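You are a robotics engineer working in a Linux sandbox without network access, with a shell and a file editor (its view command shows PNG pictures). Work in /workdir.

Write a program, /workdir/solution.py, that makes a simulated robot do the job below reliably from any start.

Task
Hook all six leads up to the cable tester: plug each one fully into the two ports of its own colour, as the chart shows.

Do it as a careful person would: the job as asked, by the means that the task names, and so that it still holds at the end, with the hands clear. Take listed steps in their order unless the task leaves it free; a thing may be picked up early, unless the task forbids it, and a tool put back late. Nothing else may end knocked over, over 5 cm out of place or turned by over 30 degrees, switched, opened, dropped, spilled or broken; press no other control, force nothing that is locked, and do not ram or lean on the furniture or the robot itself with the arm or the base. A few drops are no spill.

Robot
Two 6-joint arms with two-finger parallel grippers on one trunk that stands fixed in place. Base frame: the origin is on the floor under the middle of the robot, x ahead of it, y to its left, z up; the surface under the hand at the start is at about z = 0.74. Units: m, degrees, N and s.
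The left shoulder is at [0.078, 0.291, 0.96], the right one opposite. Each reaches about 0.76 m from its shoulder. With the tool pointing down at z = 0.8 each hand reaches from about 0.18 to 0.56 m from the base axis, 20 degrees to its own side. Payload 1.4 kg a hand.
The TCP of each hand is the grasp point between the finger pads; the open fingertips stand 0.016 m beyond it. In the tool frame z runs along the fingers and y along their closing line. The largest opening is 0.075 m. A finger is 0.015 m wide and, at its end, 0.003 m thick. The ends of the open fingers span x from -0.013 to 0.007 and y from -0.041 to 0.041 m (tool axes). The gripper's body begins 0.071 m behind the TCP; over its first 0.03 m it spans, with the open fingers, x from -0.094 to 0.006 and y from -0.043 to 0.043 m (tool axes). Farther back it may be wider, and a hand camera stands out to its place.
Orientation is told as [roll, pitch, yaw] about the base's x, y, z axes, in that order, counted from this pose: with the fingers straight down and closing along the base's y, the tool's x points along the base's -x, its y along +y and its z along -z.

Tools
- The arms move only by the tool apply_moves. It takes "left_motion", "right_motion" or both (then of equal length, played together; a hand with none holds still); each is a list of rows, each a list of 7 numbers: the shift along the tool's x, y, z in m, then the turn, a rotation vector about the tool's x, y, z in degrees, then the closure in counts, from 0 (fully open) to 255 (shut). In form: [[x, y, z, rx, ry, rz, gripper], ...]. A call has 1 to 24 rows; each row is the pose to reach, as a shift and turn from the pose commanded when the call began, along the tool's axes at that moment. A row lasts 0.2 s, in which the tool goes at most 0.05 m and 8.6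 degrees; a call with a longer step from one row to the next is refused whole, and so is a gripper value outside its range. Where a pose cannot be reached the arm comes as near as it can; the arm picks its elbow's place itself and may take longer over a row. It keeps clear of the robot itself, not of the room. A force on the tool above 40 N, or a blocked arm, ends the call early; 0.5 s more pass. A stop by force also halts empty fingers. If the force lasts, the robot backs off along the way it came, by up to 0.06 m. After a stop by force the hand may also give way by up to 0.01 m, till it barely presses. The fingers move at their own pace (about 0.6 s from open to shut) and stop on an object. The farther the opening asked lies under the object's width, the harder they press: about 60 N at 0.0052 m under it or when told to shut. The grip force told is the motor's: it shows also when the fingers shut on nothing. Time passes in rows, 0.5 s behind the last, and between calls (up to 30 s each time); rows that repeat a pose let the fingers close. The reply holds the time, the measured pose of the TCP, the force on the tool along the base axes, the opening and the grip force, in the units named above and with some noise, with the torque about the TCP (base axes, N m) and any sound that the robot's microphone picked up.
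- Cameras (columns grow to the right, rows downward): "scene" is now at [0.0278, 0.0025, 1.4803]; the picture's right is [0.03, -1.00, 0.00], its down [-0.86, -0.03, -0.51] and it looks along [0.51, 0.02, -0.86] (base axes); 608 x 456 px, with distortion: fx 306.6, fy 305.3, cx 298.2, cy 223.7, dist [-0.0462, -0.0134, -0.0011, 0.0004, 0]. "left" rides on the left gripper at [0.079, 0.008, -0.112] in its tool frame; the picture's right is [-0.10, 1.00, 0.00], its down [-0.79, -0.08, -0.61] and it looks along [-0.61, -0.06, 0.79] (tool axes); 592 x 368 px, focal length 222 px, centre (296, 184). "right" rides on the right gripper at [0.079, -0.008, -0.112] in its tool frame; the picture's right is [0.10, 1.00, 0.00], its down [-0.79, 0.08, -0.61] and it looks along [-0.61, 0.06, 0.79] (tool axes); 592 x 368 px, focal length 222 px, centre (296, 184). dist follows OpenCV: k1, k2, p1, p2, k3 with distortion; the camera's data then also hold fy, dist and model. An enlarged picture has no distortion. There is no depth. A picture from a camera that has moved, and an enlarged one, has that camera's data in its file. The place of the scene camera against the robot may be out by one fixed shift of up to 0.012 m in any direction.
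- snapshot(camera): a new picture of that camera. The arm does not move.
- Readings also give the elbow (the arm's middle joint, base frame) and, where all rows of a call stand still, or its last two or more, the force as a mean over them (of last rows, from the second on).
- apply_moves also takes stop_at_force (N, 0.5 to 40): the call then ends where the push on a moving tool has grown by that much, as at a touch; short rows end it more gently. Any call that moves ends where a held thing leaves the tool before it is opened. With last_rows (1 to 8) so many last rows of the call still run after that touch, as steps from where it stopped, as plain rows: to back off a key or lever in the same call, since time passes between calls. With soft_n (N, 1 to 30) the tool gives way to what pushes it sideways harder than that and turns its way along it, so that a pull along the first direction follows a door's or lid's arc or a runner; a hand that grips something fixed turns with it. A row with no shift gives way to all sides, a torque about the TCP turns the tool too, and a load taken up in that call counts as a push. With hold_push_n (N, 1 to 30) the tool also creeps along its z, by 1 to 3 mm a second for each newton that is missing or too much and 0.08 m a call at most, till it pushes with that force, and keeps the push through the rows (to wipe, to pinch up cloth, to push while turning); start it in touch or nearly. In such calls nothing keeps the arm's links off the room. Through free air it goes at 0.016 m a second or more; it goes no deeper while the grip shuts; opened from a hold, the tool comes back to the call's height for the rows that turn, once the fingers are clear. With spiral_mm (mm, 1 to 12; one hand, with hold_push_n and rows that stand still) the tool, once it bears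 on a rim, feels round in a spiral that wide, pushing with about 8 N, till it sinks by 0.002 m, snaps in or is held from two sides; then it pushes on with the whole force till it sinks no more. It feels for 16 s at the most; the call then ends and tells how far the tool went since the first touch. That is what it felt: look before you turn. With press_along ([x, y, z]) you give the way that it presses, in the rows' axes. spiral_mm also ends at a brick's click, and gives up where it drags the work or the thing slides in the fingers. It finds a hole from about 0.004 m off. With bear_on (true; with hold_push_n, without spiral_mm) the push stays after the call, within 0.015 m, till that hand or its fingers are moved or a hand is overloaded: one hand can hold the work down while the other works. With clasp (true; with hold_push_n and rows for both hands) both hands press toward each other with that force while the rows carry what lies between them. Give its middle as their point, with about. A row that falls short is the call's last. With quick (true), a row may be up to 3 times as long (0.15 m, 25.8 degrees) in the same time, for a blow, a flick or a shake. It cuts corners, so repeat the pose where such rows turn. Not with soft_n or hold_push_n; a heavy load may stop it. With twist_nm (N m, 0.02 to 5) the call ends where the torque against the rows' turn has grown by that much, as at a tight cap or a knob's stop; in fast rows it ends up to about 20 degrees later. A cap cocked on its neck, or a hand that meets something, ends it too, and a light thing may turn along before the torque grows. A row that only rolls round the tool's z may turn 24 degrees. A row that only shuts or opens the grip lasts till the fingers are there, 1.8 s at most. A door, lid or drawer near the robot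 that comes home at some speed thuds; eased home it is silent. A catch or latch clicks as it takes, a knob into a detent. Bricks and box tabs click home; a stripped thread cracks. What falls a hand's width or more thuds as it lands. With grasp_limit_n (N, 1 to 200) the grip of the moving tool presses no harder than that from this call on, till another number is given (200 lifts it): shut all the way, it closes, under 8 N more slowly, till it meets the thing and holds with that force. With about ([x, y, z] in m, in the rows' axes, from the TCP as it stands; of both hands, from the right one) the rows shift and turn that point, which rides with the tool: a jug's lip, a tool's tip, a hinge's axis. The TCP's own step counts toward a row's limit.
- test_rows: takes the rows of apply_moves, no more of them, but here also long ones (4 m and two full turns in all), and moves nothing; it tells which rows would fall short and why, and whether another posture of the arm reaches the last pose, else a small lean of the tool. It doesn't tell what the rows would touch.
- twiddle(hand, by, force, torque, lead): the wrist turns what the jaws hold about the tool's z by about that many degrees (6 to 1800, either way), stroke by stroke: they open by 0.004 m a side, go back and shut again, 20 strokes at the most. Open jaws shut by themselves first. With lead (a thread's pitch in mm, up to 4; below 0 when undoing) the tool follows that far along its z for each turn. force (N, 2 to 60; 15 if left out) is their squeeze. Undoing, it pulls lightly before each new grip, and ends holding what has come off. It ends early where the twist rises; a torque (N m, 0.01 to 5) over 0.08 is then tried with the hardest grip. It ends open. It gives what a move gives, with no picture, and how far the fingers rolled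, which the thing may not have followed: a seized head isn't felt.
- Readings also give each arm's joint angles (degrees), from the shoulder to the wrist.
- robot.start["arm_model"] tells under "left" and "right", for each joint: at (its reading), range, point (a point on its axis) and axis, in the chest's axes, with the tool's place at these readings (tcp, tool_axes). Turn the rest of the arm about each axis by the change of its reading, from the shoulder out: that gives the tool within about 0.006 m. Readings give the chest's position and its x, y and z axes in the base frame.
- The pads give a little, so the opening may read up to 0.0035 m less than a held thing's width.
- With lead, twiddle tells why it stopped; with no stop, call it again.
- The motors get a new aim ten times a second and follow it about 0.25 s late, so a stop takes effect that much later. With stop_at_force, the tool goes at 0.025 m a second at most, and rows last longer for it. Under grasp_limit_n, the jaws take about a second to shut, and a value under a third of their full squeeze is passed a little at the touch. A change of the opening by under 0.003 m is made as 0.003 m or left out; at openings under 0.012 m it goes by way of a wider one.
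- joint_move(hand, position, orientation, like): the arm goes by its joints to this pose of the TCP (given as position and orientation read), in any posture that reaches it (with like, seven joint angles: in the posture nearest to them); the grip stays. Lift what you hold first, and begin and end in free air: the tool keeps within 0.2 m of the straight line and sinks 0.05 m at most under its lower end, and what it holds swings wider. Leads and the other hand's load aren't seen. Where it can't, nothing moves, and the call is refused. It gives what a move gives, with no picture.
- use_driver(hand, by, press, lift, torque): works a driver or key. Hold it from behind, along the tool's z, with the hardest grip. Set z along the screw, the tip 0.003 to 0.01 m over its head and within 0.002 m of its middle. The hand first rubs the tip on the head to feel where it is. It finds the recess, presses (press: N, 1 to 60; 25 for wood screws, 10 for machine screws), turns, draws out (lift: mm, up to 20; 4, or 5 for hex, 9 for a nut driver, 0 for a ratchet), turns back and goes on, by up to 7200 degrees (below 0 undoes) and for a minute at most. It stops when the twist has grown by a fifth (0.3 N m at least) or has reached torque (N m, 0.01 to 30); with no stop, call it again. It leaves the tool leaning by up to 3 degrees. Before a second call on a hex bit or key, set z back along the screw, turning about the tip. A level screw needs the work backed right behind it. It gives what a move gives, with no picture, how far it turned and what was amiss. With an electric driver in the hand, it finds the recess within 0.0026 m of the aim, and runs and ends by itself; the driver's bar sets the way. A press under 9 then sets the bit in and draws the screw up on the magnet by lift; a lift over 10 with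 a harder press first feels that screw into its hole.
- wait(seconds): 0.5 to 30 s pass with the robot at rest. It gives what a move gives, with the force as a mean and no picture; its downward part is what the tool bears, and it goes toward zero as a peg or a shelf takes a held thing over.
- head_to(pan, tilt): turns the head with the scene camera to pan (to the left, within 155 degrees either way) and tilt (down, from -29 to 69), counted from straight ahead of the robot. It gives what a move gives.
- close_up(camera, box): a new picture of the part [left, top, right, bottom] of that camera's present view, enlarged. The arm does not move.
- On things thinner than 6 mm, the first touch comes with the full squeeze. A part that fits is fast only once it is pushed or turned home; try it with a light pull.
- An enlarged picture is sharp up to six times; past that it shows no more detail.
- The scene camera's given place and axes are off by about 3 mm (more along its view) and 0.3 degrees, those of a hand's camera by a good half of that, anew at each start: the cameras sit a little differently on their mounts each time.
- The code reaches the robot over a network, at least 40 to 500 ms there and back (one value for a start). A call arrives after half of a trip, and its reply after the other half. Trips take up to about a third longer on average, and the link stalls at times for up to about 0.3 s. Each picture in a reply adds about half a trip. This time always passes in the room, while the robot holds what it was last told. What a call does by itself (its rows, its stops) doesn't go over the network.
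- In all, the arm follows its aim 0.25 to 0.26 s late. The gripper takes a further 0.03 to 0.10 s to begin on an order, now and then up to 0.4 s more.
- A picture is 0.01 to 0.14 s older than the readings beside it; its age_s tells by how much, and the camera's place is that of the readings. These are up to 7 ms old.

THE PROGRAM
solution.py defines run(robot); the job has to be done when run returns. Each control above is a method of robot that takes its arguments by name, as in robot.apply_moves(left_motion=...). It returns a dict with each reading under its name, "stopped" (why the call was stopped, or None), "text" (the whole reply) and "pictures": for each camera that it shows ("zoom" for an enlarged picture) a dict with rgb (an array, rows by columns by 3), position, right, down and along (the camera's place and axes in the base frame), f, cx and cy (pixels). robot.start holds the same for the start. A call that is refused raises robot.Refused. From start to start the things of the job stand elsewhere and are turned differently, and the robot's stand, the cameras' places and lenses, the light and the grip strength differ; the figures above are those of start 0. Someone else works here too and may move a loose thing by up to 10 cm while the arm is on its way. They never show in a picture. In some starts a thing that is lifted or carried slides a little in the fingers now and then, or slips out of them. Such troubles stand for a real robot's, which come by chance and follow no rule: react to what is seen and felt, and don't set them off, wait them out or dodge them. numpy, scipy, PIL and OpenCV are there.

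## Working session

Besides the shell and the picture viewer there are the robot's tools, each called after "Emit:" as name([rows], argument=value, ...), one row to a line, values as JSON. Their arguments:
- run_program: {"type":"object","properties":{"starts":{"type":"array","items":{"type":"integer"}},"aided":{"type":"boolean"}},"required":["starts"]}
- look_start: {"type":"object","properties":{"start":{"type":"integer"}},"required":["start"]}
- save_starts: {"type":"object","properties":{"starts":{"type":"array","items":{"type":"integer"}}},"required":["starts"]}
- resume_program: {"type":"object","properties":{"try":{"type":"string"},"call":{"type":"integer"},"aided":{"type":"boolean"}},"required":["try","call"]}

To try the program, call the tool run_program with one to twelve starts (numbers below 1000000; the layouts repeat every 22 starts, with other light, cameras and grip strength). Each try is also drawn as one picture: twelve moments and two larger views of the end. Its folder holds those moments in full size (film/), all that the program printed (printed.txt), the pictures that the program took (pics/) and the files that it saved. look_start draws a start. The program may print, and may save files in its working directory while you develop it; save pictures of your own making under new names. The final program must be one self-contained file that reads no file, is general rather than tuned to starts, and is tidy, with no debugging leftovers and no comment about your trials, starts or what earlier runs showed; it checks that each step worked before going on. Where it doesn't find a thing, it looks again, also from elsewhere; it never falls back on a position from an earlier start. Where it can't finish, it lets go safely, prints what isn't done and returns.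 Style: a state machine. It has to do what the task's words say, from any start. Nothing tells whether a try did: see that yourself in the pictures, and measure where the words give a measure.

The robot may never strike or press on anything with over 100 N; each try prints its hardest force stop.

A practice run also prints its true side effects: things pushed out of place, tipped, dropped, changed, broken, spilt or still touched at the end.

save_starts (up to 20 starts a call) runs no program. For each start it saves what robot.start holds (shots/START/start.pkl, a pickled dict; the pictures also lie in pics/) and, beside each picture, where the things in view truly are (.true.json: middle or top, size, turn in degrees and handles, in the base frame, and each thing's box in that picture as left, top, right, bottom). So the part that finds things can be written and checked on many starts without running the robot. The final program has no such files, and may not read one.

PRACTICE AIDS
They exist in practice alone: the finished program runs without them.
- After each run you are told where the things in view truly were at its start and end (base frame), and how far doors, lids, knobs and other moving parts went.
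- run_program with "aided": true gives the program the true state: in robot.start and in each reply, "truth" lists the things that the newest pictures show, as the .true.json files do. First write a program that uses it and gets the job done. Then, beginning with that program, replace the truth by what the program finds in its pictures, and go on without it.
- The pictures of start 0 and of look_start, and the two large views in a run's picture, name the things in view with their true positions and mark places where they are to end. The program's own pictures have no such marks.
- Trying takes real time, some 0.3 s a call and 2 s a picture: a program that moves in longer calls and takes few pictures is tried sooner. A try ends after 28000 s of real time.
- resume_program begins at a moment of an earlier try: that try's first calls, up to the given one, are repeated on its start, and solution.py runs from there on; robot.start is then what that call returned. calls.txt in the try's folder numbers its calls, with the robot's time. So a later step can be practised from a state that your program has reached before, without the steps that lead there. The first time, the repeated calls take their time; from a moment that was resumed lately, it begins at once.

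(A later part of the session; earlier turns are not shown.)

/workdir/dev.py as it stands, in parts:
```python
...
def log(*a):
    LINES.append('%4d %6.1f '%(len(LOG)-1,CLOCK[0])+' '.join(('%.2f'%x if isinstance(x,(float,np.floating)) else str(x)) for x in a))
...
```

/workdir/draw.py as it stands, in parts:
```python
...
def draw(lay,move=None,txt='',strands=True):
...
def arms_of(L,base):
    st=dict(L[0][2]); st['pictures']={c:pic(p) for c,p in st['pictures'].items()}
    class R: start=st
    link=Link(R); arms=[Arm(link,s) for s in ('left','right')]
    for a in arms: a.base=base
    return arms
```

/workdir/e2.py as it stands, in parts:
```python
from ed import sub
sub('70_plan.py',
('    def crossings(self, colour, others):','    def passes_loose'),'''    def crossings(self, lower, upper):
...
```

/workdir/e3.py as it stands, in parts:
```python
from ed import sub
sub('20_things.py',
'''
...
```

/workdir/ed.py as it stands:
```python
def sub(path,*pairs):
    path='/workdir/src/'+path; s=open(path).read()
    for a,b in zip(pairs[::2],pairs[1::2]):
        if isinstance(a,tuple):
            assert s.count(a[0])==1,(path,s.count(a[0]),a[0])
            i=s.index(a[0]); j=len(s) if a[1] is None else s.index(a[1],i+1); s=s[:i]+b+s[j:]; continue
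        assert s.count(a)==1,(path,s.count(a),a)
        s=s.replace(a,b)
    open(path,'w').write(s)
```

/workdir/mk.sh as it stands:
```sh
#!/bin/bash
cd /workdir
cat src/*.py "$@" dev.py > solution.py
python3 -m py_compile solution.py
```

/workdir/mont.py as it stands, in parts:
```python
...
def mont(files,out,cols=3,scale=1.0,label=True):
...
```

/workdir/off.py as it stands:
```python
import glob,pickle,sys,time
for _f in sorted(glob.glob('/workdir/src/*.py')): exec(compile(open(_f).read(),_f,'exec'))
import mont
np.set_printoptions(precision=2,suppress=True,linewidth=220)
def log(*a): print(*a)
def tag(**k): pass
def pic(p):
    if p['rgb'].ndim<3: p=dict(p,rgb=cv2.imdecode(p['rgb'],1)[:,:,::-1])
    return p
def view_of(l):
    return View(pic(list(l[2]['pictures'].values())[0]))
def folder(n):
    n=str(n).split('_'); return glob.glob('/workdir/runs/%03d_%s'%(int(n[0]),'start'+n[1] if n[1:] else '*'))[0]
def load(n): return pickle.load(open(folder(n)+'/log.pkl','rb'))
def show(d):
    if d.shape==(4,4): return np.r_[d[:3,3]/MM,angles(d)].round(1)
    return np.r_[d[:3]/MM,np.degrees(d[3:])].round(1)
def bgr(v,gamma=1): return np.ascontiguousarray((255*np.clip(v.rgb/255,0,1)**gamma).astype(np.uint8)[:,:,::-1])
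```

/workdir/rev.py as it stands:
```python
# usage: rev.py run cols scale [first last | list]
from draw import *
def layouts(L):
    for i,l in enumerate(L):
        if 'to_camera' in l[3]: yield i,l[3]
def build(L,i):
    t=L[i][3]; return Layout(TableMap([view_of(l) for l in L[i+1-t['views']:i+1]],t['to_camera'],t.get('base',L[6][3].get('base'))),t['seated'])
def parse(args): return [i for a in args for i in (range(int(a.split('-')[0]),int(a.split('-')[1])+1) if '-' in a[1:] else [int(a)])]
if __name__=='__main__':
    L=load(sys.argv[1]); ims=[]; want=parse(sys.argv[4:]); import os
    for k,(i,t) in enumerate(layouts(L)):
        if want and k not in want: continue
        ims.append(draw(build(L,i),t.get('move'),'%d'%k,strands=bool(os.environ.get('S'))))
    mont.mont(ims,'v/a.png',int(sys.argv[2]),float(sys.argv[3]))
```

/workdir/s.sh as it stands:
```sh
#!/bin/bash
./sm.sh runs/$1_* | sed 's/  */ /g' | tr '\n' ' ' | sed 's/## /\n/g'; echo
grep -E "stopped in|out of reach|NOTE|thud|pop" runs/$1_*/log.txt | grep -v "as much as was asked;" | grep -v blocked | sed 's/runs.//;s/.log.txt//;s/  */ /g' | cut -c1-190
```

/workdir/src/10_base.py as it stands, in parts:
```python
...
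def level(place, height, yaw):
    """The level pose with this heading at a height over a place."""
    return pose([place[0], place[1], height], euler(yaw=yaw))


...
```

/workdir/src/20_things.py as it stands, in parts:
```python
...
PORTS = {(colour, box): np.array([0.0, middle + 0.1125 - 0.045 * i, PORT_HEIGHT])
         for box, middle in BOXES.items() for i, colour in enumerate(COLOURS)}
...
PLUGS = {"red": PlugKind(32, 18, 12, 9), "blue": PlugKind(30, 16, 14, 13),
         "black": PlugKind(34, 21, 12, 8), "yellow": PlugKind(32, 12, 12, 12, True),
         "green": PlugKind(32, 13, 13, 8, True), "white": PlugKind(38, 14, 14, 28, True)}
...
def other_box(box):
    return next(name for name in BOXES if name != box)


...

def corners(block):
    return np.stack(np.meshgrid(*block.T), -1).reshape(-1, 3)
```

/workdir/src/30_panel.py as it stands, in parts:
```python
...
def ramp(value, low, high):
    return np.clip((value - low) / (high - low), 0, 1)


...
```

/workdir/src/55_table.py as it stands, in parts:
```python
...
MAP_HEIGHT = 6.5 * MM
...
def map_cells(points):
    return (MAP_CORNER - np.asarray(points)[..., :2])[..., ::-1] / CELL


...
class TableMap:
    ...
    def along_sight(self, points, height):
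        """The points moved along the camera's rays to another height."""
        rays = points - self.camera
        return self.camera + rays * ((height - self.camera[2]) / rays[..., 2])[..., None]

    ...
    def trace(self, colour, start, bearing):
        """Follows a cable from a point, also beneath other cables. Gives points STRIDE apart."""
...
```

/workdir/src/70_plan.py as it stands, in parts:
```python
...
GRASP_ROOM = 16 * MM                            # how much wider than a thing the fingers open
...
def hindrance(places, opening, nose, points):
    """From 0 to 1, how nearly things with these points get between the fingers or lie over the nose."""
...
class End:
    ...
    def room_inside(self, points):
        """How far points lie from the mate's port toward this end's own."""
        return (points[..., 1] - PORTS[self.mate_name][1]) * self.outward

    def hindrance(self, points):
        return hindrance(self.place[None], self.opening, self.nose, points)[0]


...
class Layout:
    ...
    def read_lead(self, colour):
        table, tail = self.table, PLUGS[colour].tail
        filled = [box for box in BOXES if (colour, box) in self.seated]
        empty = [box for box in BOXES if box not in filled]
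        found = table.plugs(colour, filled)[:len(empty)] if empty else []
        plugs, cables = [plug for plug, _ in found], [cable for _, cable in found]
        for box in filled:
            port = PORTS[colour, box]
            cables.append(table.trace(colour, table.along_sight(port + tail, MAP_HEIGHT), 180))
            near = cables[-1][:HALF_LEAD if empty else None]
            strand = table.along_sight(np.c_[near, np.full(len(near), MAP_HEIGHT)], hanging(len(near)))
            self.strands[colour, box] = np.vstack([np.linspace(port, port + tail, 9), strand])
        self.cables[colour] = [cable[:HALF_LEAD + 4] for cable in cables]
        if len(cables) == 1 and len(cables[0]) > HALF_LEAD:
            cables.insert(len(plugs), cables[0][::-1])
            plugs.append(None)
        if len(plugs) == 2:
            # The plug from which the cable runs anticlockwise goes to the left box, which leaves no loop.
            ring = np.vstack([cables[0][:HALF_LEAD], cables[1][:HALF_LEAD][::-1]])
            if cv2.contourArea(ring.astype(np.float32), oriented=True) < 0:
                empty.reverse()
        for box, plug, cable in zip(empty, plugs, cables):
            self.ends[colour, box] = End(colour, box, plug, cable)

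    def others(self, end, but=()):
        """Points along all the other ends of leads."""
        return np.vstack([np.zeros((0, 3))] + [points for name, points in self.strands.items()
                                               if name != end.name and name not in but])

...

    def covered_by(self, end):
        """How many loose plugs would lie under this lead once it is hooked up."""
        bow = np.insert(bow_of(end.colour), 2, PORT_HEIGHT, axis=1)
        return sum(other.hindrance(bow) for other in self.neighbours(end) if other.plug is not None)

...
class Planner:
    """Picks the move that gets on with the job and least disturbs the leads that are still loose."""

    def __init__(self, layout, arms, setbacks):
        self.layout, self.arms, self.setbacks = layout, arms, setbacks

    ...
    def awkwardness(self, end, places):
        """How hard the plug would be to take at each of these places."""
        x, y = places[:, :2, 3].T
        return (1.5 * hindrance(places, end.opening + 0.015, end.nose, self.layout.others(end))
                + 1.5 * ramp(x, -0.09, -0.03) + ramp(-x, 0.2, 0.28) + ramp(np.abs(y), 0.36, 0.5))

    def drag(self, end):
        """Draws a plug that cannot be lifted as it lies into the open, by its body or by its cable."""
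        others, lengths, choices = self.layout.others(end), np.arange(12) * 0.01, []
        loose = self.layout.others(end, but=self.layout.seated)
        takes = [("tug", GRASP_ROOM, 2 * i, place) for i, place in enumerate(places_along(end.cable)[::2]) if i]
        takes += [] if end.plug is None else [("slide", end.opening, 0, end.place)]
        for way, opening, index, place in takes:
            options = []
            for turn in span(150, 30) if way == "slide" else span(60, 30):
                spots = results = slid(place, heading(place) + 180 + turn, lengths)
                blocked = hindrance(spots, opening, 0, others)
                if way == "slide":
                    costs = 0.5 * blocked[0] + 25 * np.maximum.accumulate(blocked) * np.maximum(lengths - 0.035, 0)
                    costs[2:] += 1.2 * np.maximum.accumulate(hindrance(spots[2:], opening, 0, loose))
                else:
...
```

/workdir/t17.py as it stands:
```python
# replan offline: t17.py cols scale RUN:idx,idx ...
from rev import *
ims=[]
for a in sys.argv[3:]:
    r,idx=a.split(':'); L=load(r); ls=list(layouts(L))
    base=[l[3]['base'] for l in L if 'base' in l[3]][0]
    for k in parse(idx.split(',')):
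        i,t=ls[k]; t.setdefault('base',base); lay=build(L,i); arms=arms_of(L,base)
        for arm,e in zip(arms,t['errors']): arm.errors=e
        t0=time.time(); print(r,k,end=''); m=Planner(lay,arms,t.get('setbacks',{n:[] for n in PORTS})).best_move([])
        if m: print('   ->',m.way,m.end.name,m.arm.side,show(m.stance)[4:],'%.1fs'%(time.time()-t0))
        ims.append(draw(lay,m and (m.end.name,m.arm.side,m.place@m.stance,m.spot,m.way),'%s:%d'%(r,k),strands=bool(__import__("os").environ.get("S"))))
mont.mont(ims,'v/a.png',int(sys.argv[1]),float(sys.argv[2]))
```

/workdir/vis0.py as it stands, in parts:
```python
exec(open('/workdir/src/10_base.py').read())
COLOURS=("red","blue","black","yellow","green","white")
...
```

View /workdir/v/a.png

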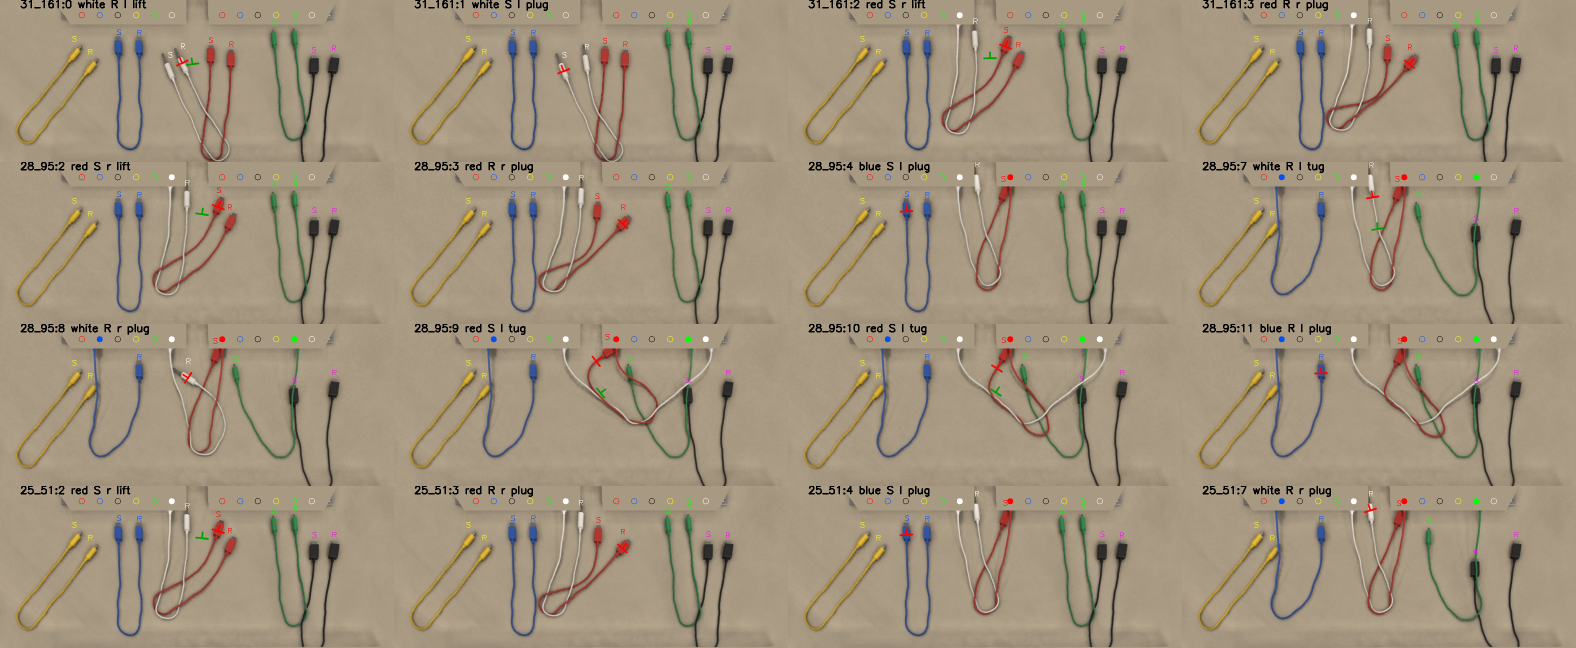

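```bash
cd /workdir && cat > t46.py <<'E'
from rev import *
import re
rows=[]
for d in sorted(glob.glob('runs/02[5-8]_*')+glob.glob('runs/03*_*')):
    L=pickle.load(open(d+'/log.pkl','rb')); txt=open(d+'/log.txt').read().split('=====')[1:]
    mv=[(i,l[3]) for i,l in enumerate(L) if 'move' in l[3]]
    for (i,t),tx in zip(mv,txt):
        if t['move'][4]!='slide' or not t.get('seated'): continue
        name=t['move'][0]; G=t['move'][2]; place=level(G[:2,3],0,np.degrees(np.arctan2(-G[0,1],G[1,1])))
        pts=np.vstack([np.linspace(PORTS[n],PORTS[n]+PLUGS[n[0]].tail,9) for n in t['seated']])
        h=hindrance(place[None],PLUGS[name[0]].width+GRASP_ROOM,0,pts)[0]
        rows.append((h,'FAILED' in tx,'pop' in tx,d[5:],i,name[0]))
for lo,hi in ((-1,.05),(.05,.5),(.5,.9),(.9,2)):
    r=[x for x in rows if lo<x[0]<=hi]; print(lo,hi,len(r),'failed',sum(x[1] for x in r),'pop',sum(x[2] for x in r))
print([(x[3],x[4],x[5],int(x[1])) for x in rows if x[0]>.5])
E
python3 t46.py
```

```text
-1 0.05 93 failed 25 pop 1
0.05 0.5 0 failed 0 pop 0
0.5 0.9 2 failed 1 pop 0
0.9 2 7 failed 7 pop 0
[('026_start14', 280, 'red', 1), ('026_start14', 291, 'red', 1), ('026_start14', 302, 'red', 1), ('031_start161', 250, 'red', 1), ('031_start161', 265, 'red', 1), ('031_start161', 344, 'red', 1), ('031_start161', 374, 'red', 1), ('031_start161', 490, 'red', 1), ('031_start161', 688, 'red', 0)]
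```

```bash
cd /workdir && python3 - <<'E'
from ed import sub
sub('70_plan.py','''    def covered_by(self, end):
''','''    def is_roofed(self, end):
        """Whether a loose plug lies right under a seated one, where the fingers cannot get round it."""
        return any(end.hindrance(plug_axis(*name)) > 0.9 for name in self.seated)

    def covered_by(self, end):
''','''        takes += [] if end.plug is None else [("slide", end.opening, 0, end.place)]
''','''        if end.plug is not None and not self.layout.is_roofed(end):
            takes.append(("slide", end.opening, 0, end.place))
''','''        table, tail = self.table, PLUGS[colour].tail
''','''        table = self.table
''','''            port = PORTS[colour, box]
            cables.append(table.trace(colour, table.along_sight(port + tail, MAP_HEIGHT), 180))
''','''            axis = plug_axis(colour, box)
            cables.append(table.trace(colour, table.along_sight(axis[-1], MAP_HEIGHT), 180))
''','np.vstack([np.linspace(port, port + tail, 9), strand])','np.vstack([axis, strand])')
sub('10_base.py','''def corners(block):''','''def plug_axis(colour, box):
    """Points along a plug that sits in its port, from its front to its cable."""
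    return np.linspace(PORTS[colour, box], PORTS[colour, box] + PLUGS[colour].tail, 9)


def corners(block):''')
E
python3 t17.py 3 0.62 31_161:7,11,19 26_14:7,8,9 | cut -c1-150; ./s.sh 026 | sed -E 's/\|[a-z]{3}[SR] ?/./g' | grep -m1 start14 | cut -c1-800
```

```text
runs/026_start14  0@25 red-S r LIFT ...4@139 white-R l PEEL .6@197 white-R r PLUG pop snap 7@247 red-R r TUG F:take_cable 8@263 red-S r TUG  9@280 red-R r SLIDE F:take_plug 10@291 red-R r SLIDE F:take_plug 11@302 red-R r SLIDE F:take_plug 12@318 red-R r PLUG F:take_plug .14@357 red-R r SLIDE .16@406 green-S r SLIDE .18@452 green-S l SLIDE 19@468 green-S r TUG .21@520 yellow-R l TUG  22@536 black-S r LIFT ..25@619 yellow-R l LIFT .27@669 yellow-R r PLUG snap FINISHED Traceback (most recent call last):
  File "<stdin>", line 18, in <module>
  File "/workdir/ed.py", line 7, in sub
    assert s.count(a)==1,(path,s.count(a),a)
           ^^^^^^^^^^^^^
AssertionError: ('/workdir/src/10_base.py', 0, 'def corners(block):')
Traceback (most recent call last):
  File "/workdir/t17.py", line 8, in <module>
    i,t=ls[k]; t.setdefault('base',base); lay=build(L,i); arms=arms_of(L,base)
                                              ~~~~~^^^^^
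  File "/workdir/rev.py", line 7, in build
    t=L[i][3]; return Layout(TableMap([view_of(l) for l in L[i+1-t['views']:i+1]],t['to_camera'],t.get('base',L[6][3].get('base'))),t['seated'])
                      ~~~~~~^^^^^^^^^^^^^^^^^^^^^^^^^^^^^^^^^^^^^^^^^^^^^^^^^^^^^^^^^^^^^^^^^^^^^^^^^^^^^^^^^^^^^^^^^^^^^^^^^^^^^^^^^^^^^^^^^^^^
  File "/workdir/src/70_plan.py", line 115, in __init__
    self.read_lead(colour)
    ~~~~~~~~~~~~~~^^^^^^^^
  File "/workdir/src/70_plan.py", line 125, in read_lead
    axis = plug_axis(colour, box)
           ^^^^^^^^^
NameError: name 'plug_axis' is not defined
```

View /workdir/v/a.png

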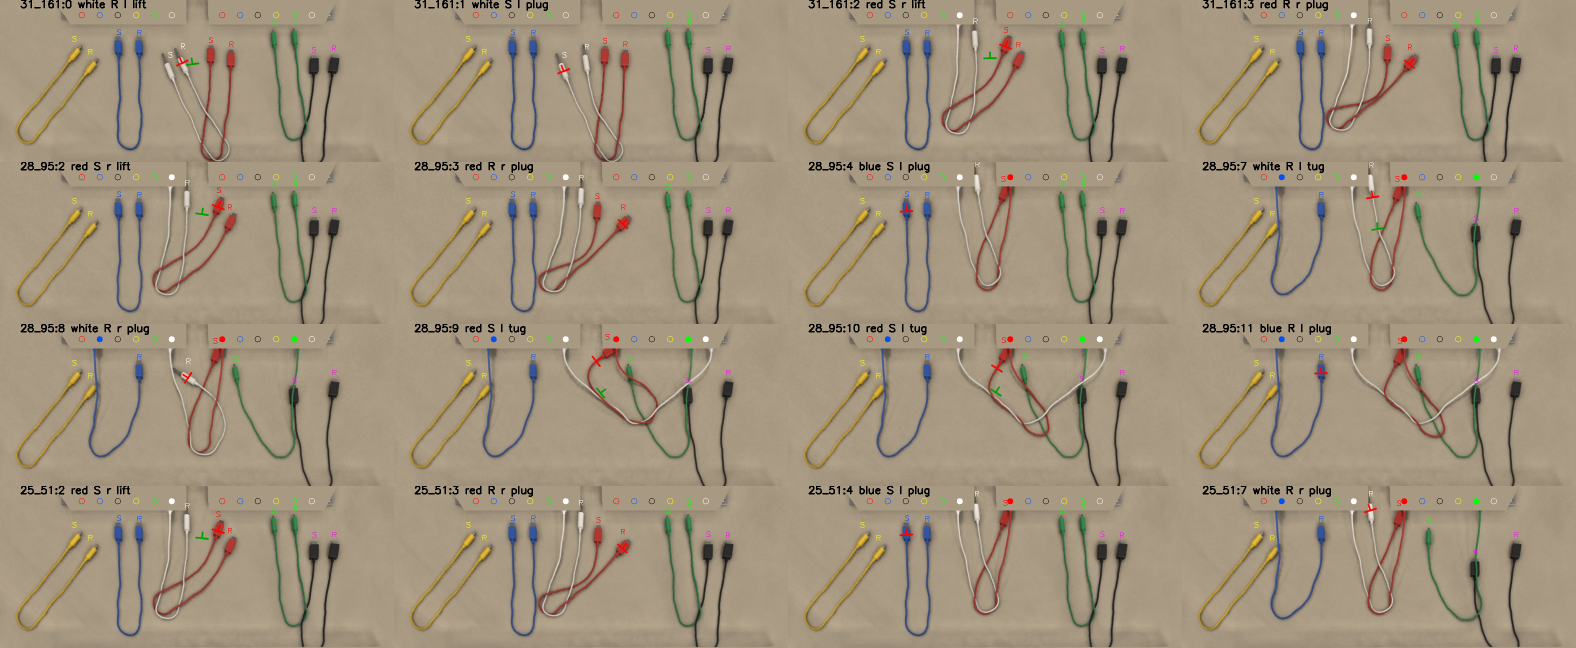

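```bash
cd /workdir && python3 - <<'E'
from ed import sub
sub('20_things.py','''def corners(block):''','''def plug_axis(colour, box):
    """Points along a plug that sits in its port, from its front to its cable."""
    return np.linspace(PORTS[colour, box], PORTS[colour, box] + PLUGS[colour].tail, 9)


def corners(block):''')
E
S=1 python3 t17.py 3 0.62 31_161:7,11,19 26_14:9,10,11 | cut -c1-150
```

```text
31_161 7  ranks red-S! 2.0 blu-R 2.5 gre-S 2.5 whi-R 3.1 bla-S! 5.0 yel-R 5.9 yel-S 12.0 bla-R 12.0
   -> tug ('red', 'SEND') right [-0.  0.] 0.5s
31_161 11  ranks red-S! 3.0 whi-R 3.1 bla-S 5.9 yel-R 5.9 yel-S 12.0 bla-R 12.0
   -> tug ('red', 'SEND') left [-0.  0.] 0.5s
31_161 19  ranks red-S! 5.5 bla-S 5.9 yel-R 5.9 yel-S 12.0 bla-R 12.0
   -> tug ('red', 'SEND') right [-0.  0.] 0.5s
26_14 9  ranks red-R! 1.3 red-S! 1.8 blu-R 2.5 gre-S 2.9 bla-S! 5.0 yel-R 6.0 bla-R 12.0 yel-S 12.0
   -> tug ('red', 'SEND') right [-0.  0.] 0.5s
26_14 10  ranks red-R! 1.3 blu-R 2.6 gre-S 4.4 bla-S! 5.0 yel-R 6.0 red-S 6.7 bla-R 12.0 yel-S 12.0
   -> plug ('blue', 'RETURN') right [-0.  0.] 0.5s
26_14 11  ranks red-R! 1.8 blu-R 2.6 gre-S 4.4 bla-S! 5.0 yel-R 6.0 red-S 6.7 bla-R 12.0 yel-S 12.0
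   -> tug ('red', 'RETURN') right [-0.  0.] 0.6s
```

View /workdir/v/a.png

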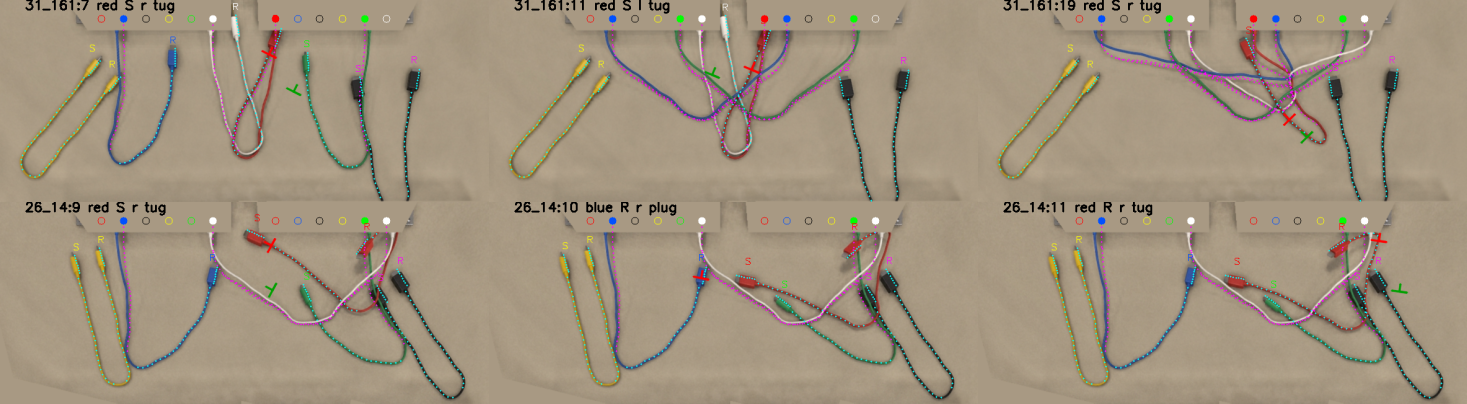

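```bash
cd /workdir && cat > t47.py <<'E'
from rev import *
import off
off.log=lambda *a:None
old=Planner.awkwardness
def new(self,end,places):
    return old(self,end,places)+0.8*ramp(-end.room_inside(places[:,:2,3]),-0.03,0.0)*(end.mate_name in self.layout.seated)
ims=[];n=0
for d in sorted(glob.glob('runs/02[68]_*')+glob.glob('runs/031_*')):
    if d.endswith('028_start88'): continue
    L=pickle.load(open(d+'/log.pkl','rb')); base=[l[3]['base'] for l in L if 'base' in l[3]][0]
    for k,(i,t) in enumerate(layouts(L)):
        if 'move' not in t or t['move'][4] not in('slide','tug'): continue
        name=t['move'][0]
        if (name[0],other_box(name[1])) not in t['seated']: continue
        lay=build(L,i); arms=arms_of(L,base)
        if name not in lay.ends: continue
        for arm,e in zip(arms,t['errors']): arm.errors=e
        P=Planner(lay,arms,t['setbacks']); n+=1
        Planner.awkwardness=old; a=P.drag(lay.ends[name]); Planner.awkwardness=new; b=P.drag(lay.ends[name])
        if a and b and np.linalg.norm((a.spot-b.spot)[:3,3])>0.015:
            im=draw(lay,(name,b.arm.side,b.place,b.spot,b.way),'%s:%d'%(d[6:].replace('start',''),k),strands=False).copy()
            cv2.arrowedLine(im,*[tuple((map_cells(p[:3,3])-[70,40]).astype(int)) for p in (a.place,a.spot)],(255,0,255),2)
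            ims.append(im[:,130:-130] if 0 else im)
print(n,len(ims)); mont.mont(ims,'v/a.png',4,0.5)
E
python3 t47.py
```

```text
92 6
```

View /workdir/v/a.png

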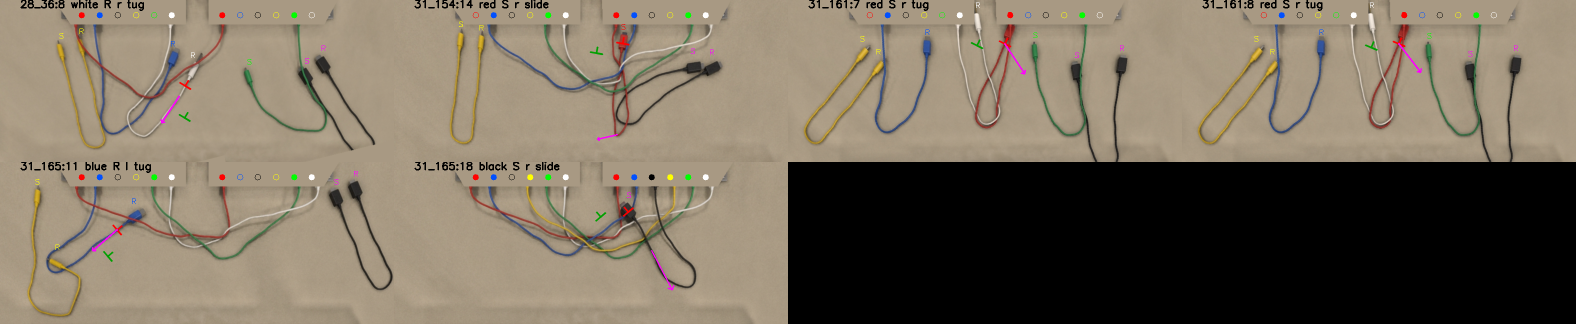

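```bash
cd /workdir && python3 - <<'E'
from ed import sub
sub('70_plan.py','''        return (1.5 * hindrance(places, end.opening + 0.015, end.nose, self.layout.others(end))
''','''        crossed = ramp(-end.room_inside(places[:, :2, 3]), -0.03, 0.0) * (end.mate_name in self.layout.seated)
        return (1.5 * hindrance(places, end.opening + 0.015, end.nose, self.layout.others(end)) + 0.8 * crossed
''')
E
./mk.sh; cat src/30_panel.py src/40_plug.py src/55_table.py
```

```text
# --------------------------------------------------------------------------
# Pictures, and the camera's pose from the pattern round the ports
# --------------------------------------------------------------------------

class View:
    """A picture, its lens and the camera's pose as the robot reads it."""

    def __init__(self, picture, gains=1.0):
        self.rgb = (np.asarray(picture["rgb"]) * gains).astype(np.float32)
        self.size = np.array(self.rgb.shape[1::-1])
        self.focal = np.array([picture["f"], picture.get("fy", picture["f"])])
        self.centre = np.array([picture["cx"], picture["cy"]]) - 0.5
        self.dist = picture.get("dist")
        axes = np.array([picture[name] for name in ("right", "down", "along")]).T
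        self.read = pose(picture["position"], Rotation.from_matrix(axes).as_matrix())

    def project(self, points):
        """Pixels of points given in the camera's frame."""
        xy = points[..., :2] / np.maximum(points[..., 2:], 0.005)
        if self.dist is not None:
            k1, k2, p1, p2, k3 = self.dist
            x, y = xy[..., 0], xy[..., 1]
            r2 = np.minimum(x * x + y * y, 2.2)
            gain = 1 + r2 * (k1 + r2 * (k2 + r2 * k3))
            xy = np.stack([x * gain + 2 * p1 * x * y + p2 * (r2 + 2 * x * x),
                           y * gain + p1 * (r2 + 2 * y * y) + 2 * p2 * x * y], -1)
        return xy * self.focal + self.centre

    def project_each(self, to_cameras, points):
        """Pixels of the same points under each of many poses."""
        return self.project(apply_each(to_cameras, points))

    def holds(self, pixels, margin=0):
        return np.all((pixels >= margin) & (pixels <= self.size - 1 - margin), axis=-1)

    def box_around(self, pixel, zoom):
        """The part of this view that a close-up of the given power would show."""
        half = self.size / zoom / 2
        middle = np.clip(pixel, half, self.size - half)
        return [int(round(x)) for x in np.r_[middle - half, middle + half]]

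    def with_grey_shadows(self, pixel):
        """This view without the hue of what is much darker than the given pixel."""
        light, view = self.rgb.max(2, keepdims=True), copy.copy(self)
        view.rgb = light + (self.rgb - light) * ramp(light / (sample(self.rgb, pixel).max() + 1), 0.45, 0.7)
        return view


def colour_gains(picture):
    """The gains that undo a camera's colour cast, from a picture that mostly shows the table."""
    pixels = cv2.resize(View(picture).rgb, (64, 48), interpolation=cv2.INTER_AREA)[12:36, 8:56].reshape(-1, 3) + 1
    tints = pixels / pixels.mean(1, keepdims=True)
    by_warmth = tints[np.argsort(tints[:, 0] - tints[:, 2])]
    table = np.median(by_warmth[len(tints) // 2:-len(tints) // 8], axis=0)
    return np.clip(PAINT["table"] / np.mean(PAINT["table"]) / table, 0.8, 1.25)


def sample(image, pixels):
    flat = np.clip(pixels, -9, 4000).astype(np.float32).reshape(-1, 2)
    grid = np.pad(flat, ((0, 1024 - len(flat) % 1024), (0, 0))).reshape(-1, 1024, 2)
    out = cv2.remap(image, grid, None, cv2.INTER_LINEAR, borderMode=cv2.BORDER_REPLICATE)
    return out.reshape((-1,) + image.shape[2:])[:len(flat)].reshape(pixels.shape[:-1] + image.shape[2:])


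def ramp(value, low, high):
    return np.clip((value - low) / (high - low), 0, 1)


def log_colour(rgb):
    return np.log(np.asarray(rgb, np.float32) + 12)


def hue_likeness(rgb, colour, glare=0.0):
    """How much pixels look red, blue, green or yellow, from 0 to 1."""
    r, g, b = rgb[..., 0], rgb[..., 1], rgb[..., 2]
    if colour == "yellow":
        excess = np.minimum(r, g) - b
    else:
        own, *rest = {"red": (r, g, b), "green": (g, r, b), "blue": (b, r, g)}[colour]
        excess = own - np.maximum(*rest)
    low, high = (float(vivid + glare * (pale - vivid)) for vivid, pale in zip(VIVID[colour], PALE[colour]))
    return ramp(excess / (np.maximum(np.maximum(r, g), b) + 12), low, high)


def edge_centres(windows):
    """Where the colour changes in profiles sampled each half pixel, from their middles."""
    light = (windows / 255) ** 2.2
    change = light[:, -3:].mean(1) - light[:, :3].mean(1)
    slope = np.maximum(np.einsum("nmc,nc->nm", np.diff(light, axis=1), change), 0) ** 2 + 1e-18
    places = (np.arange(slope.shape[1]) - (slope.shape[1] - 1) / 2) / 2
    return slope @ places / slope.sum(1)


class Edges:
    """Model points with the places where their edges were found in a view."""

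    def __init__(self, view, points, found, normals, weights):
        self.view, self.points, self.found, self.normals, self.weights = view, points, found, normals, weights

    def misses(self, to_camera):
        return ((self.view.project(apply(to_camera, self.points)) - self.found) * self.normals).sum(1)


def fit_edges(views, find, to_camera, start, prior, doubt, reaches):
    """Robust pose fit. Returns the pose, its information matrix and the points that agree."""
    current = start
    for reach in reaches:
        edges = [find(view, to_camera(current), reach) for view in views]
        trust = np.concatenate([e.weights for e in edges])

        def misses(frame):
            return np.concatenate([e.misses(to_camera(frame)) for e in edges])

        for step in range(4):
            miss = misses(current)
            slope = np.stack([(misses(nudged(current, d)) - miss) / 1e-5 for d in np.eye(6) * 1e-5], 1)
            weight = trust / (1 + (miss / max(0.45, reach * 0.6 ** (step + 1))) ** 2) ** 2 / 0.5 ** 2
            information = slope.T @ (slope * weight[:, None])
            pull = offset(current, prior) / doubt ** 2 - slope.T @ (weight * miss)
            current = nudged(current, np.linalg.solve(information + np.diag(doubt ** -2.0), pull))
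    return current, information, np.vstack([e.points for e in edges])[np.abs(misses(current)) < 0.9]


class Outline:
    """Points on known edges, each with its direction and the colour step across it."""

    def __init__(self, segments):
        rows = [(a + (b - a) * (i + 1) / (count + 1), unit(b - a), log_colour(PAINT[outer]) - log_colour(PAINT[inner]))
                for a, b, inner, outer, count in segments for i in range(count)]
        self.points, self.ways, self.steps = (np.array(column) for column in zip(*rows))

    def seen(self, view, to_camera):
        """The points' pixels, and the outward normals of the edges there."""
        pixels = view.project(apply(to_camera, self.points))
        way = unit(view.project(apply(to_camera, self.points + self.ways * MM)) - pixels)
        return pixels, np.c_[way[:, 1], -way[:, 0]]

    def find(self, view, to_camera, reach):
        pixels, normals = self.seen(view, to_camera)
        along = np.arange(-reach - 3, reach + 3.01, 0.5)
        profile = sample(view.rgb, pixels[:, None] + along[None, :, None] * normals[:, None])
        logs, end = log_colour(profile), len(along) - 6
        step = sum(logs[:, 6 + k:end + k] - logs[:, 6 - k:end - k] for k in (2, 3, 4, 5)) / 4
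        size = np.linalg.norm(self.steps, axis=1)[:, None]
        like = np.einsum("nmc,nc->nm", step, self.steps) / size
        unlike = np.sqrt(np.maximum((step ** 2).sum(-1) - like ** 2, 0))
        score = (np.minimum(like, 2.6 * size - like) - unlike) / size
        in_view = view.holds(pixels, 5) & (apply(to_camera, self.points)[:, 2] > 0.03)
        keep = np.flatnonzero((score.max(1) > 0.3) & in_view)
        best = score.argmax(1)[keep]
        place = along[best + 6] + edge_centres(profile[keep[:, None], best[:, None] + np.arange(13)])
        return Edges(view, self.points[keep], pixels[keep] + place[:, None] * normals[keep], normals[keep],
                     np.minimum(size[keep, 0] / 0.8, 1) ** 2)


def port_outline():
    segments = []
    for (colour, _), port in PORTS.items():
        for half, low, high, *look in ((19, -19, 25, colour, "grey", 7), (12, -11, 11.3, "plate", colour, 4)):
            corners = port + np.array([[0, -half, low], [0, half, low], [0, half, high], [0, -half, high]]) * MM
            segments += [(a, b, *look) for a, b in zip(corners, np.roll(corners, -1, axis=0))]
    return Outline(segments)


PORT_OUTLINE = port_outline()
ON_PAINT = np.array([[0, y, z] for y, z in ((-15, -15), (15, -15), (-15.5, 0), (15.5, 0),
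                                            (-13, 18), (0, 18), (13, 18))]) * MM
OFF_PAINT = np.array([[0, y, z] for y, z in ((-24, 3), (24, 3), (0, -25), (0, 31), (-7, 6), (7, 6))]) * MM


def best_panel_pose(view, to_cameras):
    """Index of the world-to-camera pose that lays the coloured squares best on the picture."""
    soft = cv2.GaussianBlur(view.rgb, (0, 0), 0.8)
    score = 0
    for colour in ("red", "blue", "yellow", "green"):
        likeness = cv2.GaussianBlur(hue_likeness(soft, colour), (0, 0), 1.0)
        ports = np.array([PORTS[colour, box] for box in BOXES])[:, None]
        for points, weight in ((ON_PAINT, 1.0), (OFF_PAINT, -0.7)):
            pixels = view.project_each(to_cameras, (ports + points).reshape(-1, 3))
            score = score + weight * (sample(likeness, pixels) * view.holds(pixels)).sum(1)
    return int(np.argmax(score))


def pose_grid(shifts, turns):
    """All poses made of the listed shifts and turns (degrees) along and about x, y and z."""
    grid = np.stack(np.meshgrid(*shifts, *turns, indexing="ij"), -1).reshape(-1, 6).astype(float)
    poses = np.tile(np.eye(4), (len(grid), 1, 1))
    poses[:, :3, :3] = Rotation.from_rotvec(grid[:, 3:], degrees=True).as_matrix()
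    poses[:, :3, 3] = grid[:, :3]
    return poses


def span(reach, step):
    return np.arange(-round(reach / step), round(reach / step) + 1) * step


def search_camera(view, camera):
    """A rough pose of a hand camera whose given pose may be many degrees out."""
    to_camera = inv(camera)
    for grid in (pose_grid([0, 0, 0], [span(10, 0.8), span(10, 0.8), span(9, 3)]),
                 pose_grid([span(0.024, 0.006), 0, span(0.021, 0.007)], [span(1, 0.5), span(6, 0.6), span(2, 1)])):
        choices = grid @ to_camera
        to_camera = choices[best_panel_pose(view, choices)]
    return inv(to_camera)


# --------------------------------------------------------------------------
# A plug's pose from its outline in a hand camera's picture
# --------------------------------------------------------------------------

def inside(polygon, pixels, margin):
    hull = cv2.convexHull(polygon.astype(np.float32))
    return np.array([cv2.pointPolygonTest(hull, (float(x), float(y)), True) > -margin for x, y in pixels])


class Silhouette:
    """The outline of a plug's body."""

    def __init__(self, colour, kinds=PLUGS, glare=0.6):
        self.colour, self.kind, self.glare = colour, kinds[colour], glare

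    def rim(self, view, to_camera):
        """Model points spread evenly along the outline, their pixels and outward normals."""
        pixels = view.project(apply(to_camera, self.kind.body))
        hull = cv2.convexHull(pixels.astype(np.float32), returnPoints=False)[:, 0]
        hull = np.r_[hull, hull[0]]
        sides = np.diff(pixels[hull], axis=0)
        run = np.r_[0, np.cumsum(np.linalg.norm(sides, axis=1))]
        places = (np.arange(96) + 0.5) / 96 * run[-1]
        points = np.stack([np.interp(places, run, column) for column in self.kind.body[hull].T], 1)
        way = unit(sides[np.searchsorted(run, places) - 1])
        pixels = view.project(apply(to_camera, points))
        tail = np.vstack([self.kind.sleeve, self.kind.sleeve - [0.015, 0, 0]])
        free = ~inside(view.project(apply(to_camera, tail)), pixels, 2)
        return points[free], pixels[free], np.c_[way[:, 1], -way[:, 0]][free]

    def contrast(self, inner, outer):
        """How much two colours look like the plug and something else next to it, from 0 to 1."""
        if self.colour not in ("black", "white"):
            inner, outer = (hue_likeness(side, self.colour, self.glare) for side in (inner, outer))
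            return np.maximum(inner - outer, 0)
        inner, outer = log_colour(inner), log_colour(outer)
        step = (outer - inner).max(-1) if self.colour == "black" else (inner - outer).max(-1)
        return ramp(step, 0.05, 0.45) * (1 - ramp(np.ptp(inner, axis=-1), 0.25, 0.4))

    def find(self, view, to_camera, reach):
        points, pixels, normals = self.rim(view, to_camera)
        along = np.arange(-reach - 3, reach + 3.01, 0.5)
        profile = sample(view.rgb, pixels[:, None] + along[None, :, None] * normals[:, None])
        end = len(along) - 6
        inner, outer = (sum(profile[:, 6 + k:end + k] for k in side * np.array([2, 3, 4, 5])) / 4 for side in (-1, 1))
        sharp = np.linalg.norm(log_colour(inner) - log_colour(outer), axis=-1)
        score = self.contrast(inner, outer)
        keep = np.flatnonzero((score.max(1) > 0.3) & view.holds(pixels, 4))
        best = (score * sharp).argmax(1)[keep]
        place = along[best + 6] + edge_centres(profile[keep[:, None], best[:, None] + np.arange(13)])
        return Edges(view, points[keep], pixels[keep] + place[:, None] * normals[keep], normals[keep],
                     score.max(1)[keep])

    def search(self, view, to_camera, guess, grid):
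        """The best of the poses made by shifting and turning the guess about the plug's middle, and its score."""
        points, _, normals = self.rim(view, to_camera @ guess)
        choices = guess @ pose(self.kind.middle) @ grid @ pose(-self.kind.middle)
        pixels = view.project_each(to_camera @ choices, points)
        lengths = np.linalg.norm(pixels - np.roll(pixels, 1, axis=1), axis=2)
        lengths = np.minimum(lengths / np.median(lengths), 1.5)
        across = normals * 0.9 * MM * view.focal[0] / (to_camera @ guess)[2, 3]
        scores = (self.contrast(sample(view.rgb, pixels - across), sample(view.rgb, pixels + across)) * lengths).mean(1)
        best = np.argmax(scores - 6 * np.linalg.norm(grid[:, :3, 3], axis=1))
        return choices[best], scores[best]

    def fit(self, view, to_camera, guess, grid, doubt):
        """The plug's pose, and the share of its outline that the picture bears out."""
        start, _ = self.search(view, to_camera, guess, grid)
        plug, _, agreeing = fit_edges([view], self.find, lambda p: to_camera @ p, start, guess, doubt, (8, 5, 3, 2))
        tag(mount=inv(to_camera), guess=guess, fit=plug, colour=self.colour)
        return plug, len(agreeing) / len(self.rim(view, to_camera @ plug)[0])


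# --------------------------------------------------------------------------
# The table from above: where the cables and the loose plugs lie
# --------------------------------------------------------------------------

CELL = 1.25 * MM
MAP_CORNER = np.array([0.1, 0.58])
MAP_CELLS = (384, 928)
MAP_HEIGHT = 6.5 * MM
STRIDE = 5 * MM


def map_points(cells):
    """World x and y of map cells given as column and row."""
    return MAP_CORNER - np.asarray(cells)[..., ::-1] * CELL


def map_cells(points):
    return (MAP_CORNER - np.asarray(points)[..., :2])[..., ::-1] / CELL


def along_line(points, stride):
    """Points at even strides along a polyline."""
    run = np.r_[0, np.cumsum(np.linalg.norm(np.diff(points, axis=0), axis=1))]
    return np.stack([np.interp(np.arange(0, run[-1] + stride, stride), run, column) for column in points.T], 1)


def patch(xs, ys):
    """The points of a level grid."""
    return np.stack(np.meshgrid(xs, ys, [0.0], indexing="ij"), -1).reshape(-1, 3)


def against_table(rgb, known):
    """Log colours less those of the bare table near by, which takes out light and cast."""
    logs = log_colour(rgb)
    soft = cv2.GaussianBlur(logs, (0, 0), 1.2)
    rough = cv2.morphologyEx(soft, cv2.MORPH_GRADIENT, np.ones((11, 11))).max(2)
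    odd = soft - np.median(soft[known], axis=0)
    bare = known & (rough < 0.16) & (np.ptp(odd, axis=2) < 0.1) & (np.abs(odd).max(2) < 0.5)
    sums = cv2.resize(np.dstack([logs, np.ones_like(rough)]) * (bare[..., None] + np.float32(1e-4)), None,
                      fx=0.25, fy=0.25, interpolation=cv2.INTER_AREA)
    sums = cv2.GaussianBlur(sums, (0, 0), 4) + 0.2 * cv2.GaussianBlur(sums, (0, 0), 14)
    return logs - cv2.resize(sums[..., :3] / sums[..., 3:], rough.shape[::-1])


def without_specks(layer, cells):
    """What is left of a layer when all that is narrower than so many cells is taken out."""
    return cv2.morphologyEx(layer, cv2.MORPH_OPEN, np.ones((cells | 1, cells | 1)))


class TableMap:
    """For each lead's colour, how much each spot of the table looks like it."""

    def __init__(self, views, to_camera, base):
        self.camera = inv(to_camera)[:3, 3]
        cells = np.stack(np.meshgrid(np.arange(MAP_CELLS[1]), np.arange(MAP_CELLS[0])), -1)
        points = apply(to_camera, np.dstack([map_points(cells), np.full(MAP_CELLS, MAP_HEIGHT)]))
        table = np.ones(MAP_CELLS, np.float32)
        for block in [box_block(box) for box in BOXES] + [BEHIND_BOXES]:
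            self.blank(table, corners(block + np.array([[-3], [3]]) * MM))
        self.blank(table, apply(base, patch(*STAND.T[:2]) + TABLE_HEIGHT * UP))
        relative, depth = np.zeros(MAP_CELLS + (3,), np.float32), np.zeros(MAP_CELLS)
        for view in views:
            pixels = view.project(points)
            margin = np.minimum(pixels, view.size - 1 - pixels).min(2) * table
            better = margin > depth
            if better.any():
                relative[better] = against_table(sample(view.rgb, pixels), margin > 0)[better]
                depth[better] = margin[better]
        relative = cv2.GaussianBlur(relative, (0, 0), 0.6)
        rgb = np.exp(relative + log_colour(PAINT["table"])) - 12
        self.rgb = rgb  # DEV
        self.likeness = {colour: hue_likeness(rgb, colour) for colour in ("red", "blue", "yellow", "green")}
        plain = 1 - ramp(sum(self.likeness.values()), 0, 0.5)
        red, blue = relative[..., 0], relative[..., 2]
        self.likeness["white"] = plain * np.minimum(ramp(blue, 0.02, 0.14), ramp(blue - red, 0.03, 0.09))
        glossy = np.minimum(ramp(-red, 0.2, 0.4), ramp(blue - red, 0.08, 0.15))
        self.likeness["black"] = plain * np.maximum(ramp(-relative.max(2), 0.5, 0.8), without_specks(glossy, 5))
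        for likeness in self.likeness.values():
            likeness -= without_specks(likeness, 32)

    def along_sight(self, points, height):
        """The points moved along the camera's rays to another height."""
        rays = points - self.camera
        return self.camera + rays * ((height - self.camera[2]) / rays[..., 2])[..., None]

    def blank(self, layer, points):
        """Clears the part of a map layer that a convex thing with these corners hides."""
        cells = map_cells(self.along_sight(points, MAP_HEIGHT)).round().astype(np.int32)
        cv2.fillConvexPoly(layer, cv2.convexHull(cells), 0)

    def cover(self, colours, points):
        """How much each point is covered by a lead of one of these colours."""
        return sample(np.max([self.likeness[colour] for colour in colours], axis=0), map_cells(points))

    def as_seen(self, kind, middles):
        """The frames of plugs with these middles, stretched as the slanting view stretches them."""
        ray = middles[0, :3, 3] - self.camera
        slant = np.abs(ray @ middles[:, :3, :2] / ray[2])
        wider = np.hypot(1, slant[:, 1]) if kind.is_round else 1 + 0.8 * slant[:, 1] * kind.height / kind.width
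        frames = middles.copy()
        frames[:, :3, :2] *= np.c_[1 + 0.7 * slant[:, 0] * kind.height / kind.length, wider][:, None]
        return frames @ pose(-kind.middle)

    def match(self, likeness, hiding, kind, middles):
        """How well a plug lying at each of these poses explains the map; 1 at best."""
        frames = self.as_seen(kind, middles)

        def look(xs, ys, layer=likeness):
            return sample(layer, map_cells(apply_each(frames, patch(xs, ys)))).reshape(-1, len(xs), len(ys))

        along, behind = np.linspace(1.5 * MM - kind.length, -1.5 * MM, 9), -kind.length - np.arange(4, 17, 3) * MM
        across, flanks = np.array([-1, 0, 1]) * (kind.width / 2 - MM), np.array([-1, 1]) * (kind.width / 2 + 2 * MM)
        body = np.minimum(look(along, across) + 0.6 * look(along, across, hiding), 1)
        return (0.5 * body.min(2).mean(1) + 0.3 * body.mean((1, 2)) + 0.2 * look(behind, [0]).mean((1, 2))
                - 0.4 * look(along, flanks).mean((1, 2)) - 0.3 * look([2 * MM, 5 * MM, 9 * MM], across).mean((1, 2))
                - 0.15 * look(behind[:2], 0.85 * flanks).mean((1, 2)))

    def hiding(self, colour):
        """Where other leads may hide this one."""
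        return np.max([self.likeness[other] for other in COLOURS if other != colour], axis=0)

    def best_match(self, likeness, hiding, kind, point):
        """The score and the middle of the best plug near a point."""
        middle = pose([*point, kind.height / 2])
        for grid in (pose_grid([span(0.015, 0.003), span(0.015, 0.003), 0], [0, 0, span(90, 10)]),
                     pose_grid([span(0.007, 0.001), span(0.002, 0.0005), 0],
                               [0, 0, np.r_[span(9, 1.5), 180 + span(9, 1.5)]])):
            scores = self.match(likeness, hiding, kind, middle @ grid)
            middle = middle @ grid[np.argmax(scores)]
        return scores.max(), middle

    def plugs(self, colour, seated_in):
        """The loose plugs of this colour, each as its pose and its cable, the clearest first."""
        likeness, hiding, found = self.likeness[colour].copy(), self.hiding(colour), []
        for box in seated_in:
            self.blank(likeness, corners(plug_block(colour, box)))
        for _ in range(6):
            _, thickest, _, cell = cv2.minMaxLoc(cv2.GaussianBlur(likeness, (0, 0), 5 * MM / CELL))
            if thickest < 0.4:
                break
            kind = PLUGS[colour]
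            score, middle = self.best_match(likeness, hiding, kind, map_points(cell))
            if colour in SIDEWAYS:
                tipped_score, tipped = self.best_match(likeness, hiding, SIDEWAYS[colour], map_points(cell))
                if tipped_score - 0.15 > score:
                    score, middle, kind = tipped_score - 0.15, tipped, SIDEWAYS[colour]
            body = patch(span(0.5, 0.1) * kind.length, span(0.4, 0.2) * kind.width)
            if score > 0.4 and sample(likeness, map_cells(apply(middle, body))).mean() > 0.45:
                plug = at_height(middle, PLUGS[colour].height / 2) @ pose(-kind.middle)
                cable = self.trace(colour, apply(plug, kind.tail), heading(plug) + 180)
                found.append((score + 0.3 * ramp(len(cable) * STRIDE, 0.02, 0.1), plug, cable))
            self.blank(likeness, apply(middle, body * [1.3, 1.8, 1]))
        self.__dict__.setdefault("scores", {})[colour] = sorted((round(float(f[0]), 2) for f in found), reverse=True)  # DEV
        return [entry[1:] for entry in sorted(found, key=lambda entry: -entry[0]) if entry[0] > 0.7]

    def trace(self, colour, start, bearing):
        """Follows a cable from a point, also beneath other cables. Gives points STRIDE apart."""
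        own = cv2.GaussianBlur(self.likeness[colour], (0, 0), 1.0)
        hiding = cv2.dilate(self.hiding(colour), np.ones((3, 3)))
        worth = np.maximum(np.minimum(4 * own - 1, 0.6 + 0.4 * own), 1.05 * hiding - 1)
        turns = np.radians(span(24, 4))
        paths, ways, scores = np.array([[start[:2]]]), np.radians([bearing]), np.zeros(1)
        best, best_score = paths[0], -np.inf
        for _ in range(int(CABLE_LENGTH / STRIDE)):
            ways = (ways[:, None] + turns).ravel()
            points = np.repeat(paths[:, -1], len(turns), axis=0) + STRIDE * np.c_[np.cos(ways), np.sin(ways)]
            scores = (scores[:, None] - 4 * turns ** 2).ravel() + sample(worth, map_cells(points))
            order = np.argsort(-scores)
            distinct = np.unique(np.c_[points / (1.5 * MM), ways / 0.14][order].round(), axis=0, return_index=True)[1]
            keep = order[np.sort(distinct)[:50]]
            paths = np.concatenate([paths[keep // len(turns)], points[keep, None]], axis=1)
            ways, scores = ways[keep], scores[keep]
            if scores[0] > best_score:
                best, best_score = paths[0], scores[0]
            elif scores[0] < best_score - 5:
                break
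        return best

    def crossings(self, colour, cable, others):
        """The points of a traced cable at which a lead of one of the other colours lies on it."""
        if len(cable) < 2 or not others:
            return np.zeros((0, 2))
        points = along_line(cable, CELL)
        normals = unit(np.gradient(points, axis=0)[:, ::-1] * [1, -1])
        hidden = self.cover([colour], points[:, None] + span(2.5 * MM, CELL)[:, None] * normals[:, None]).max(1) < 0.3
        return points[hidden & (self.cover(others, points) > 0.7)]
```

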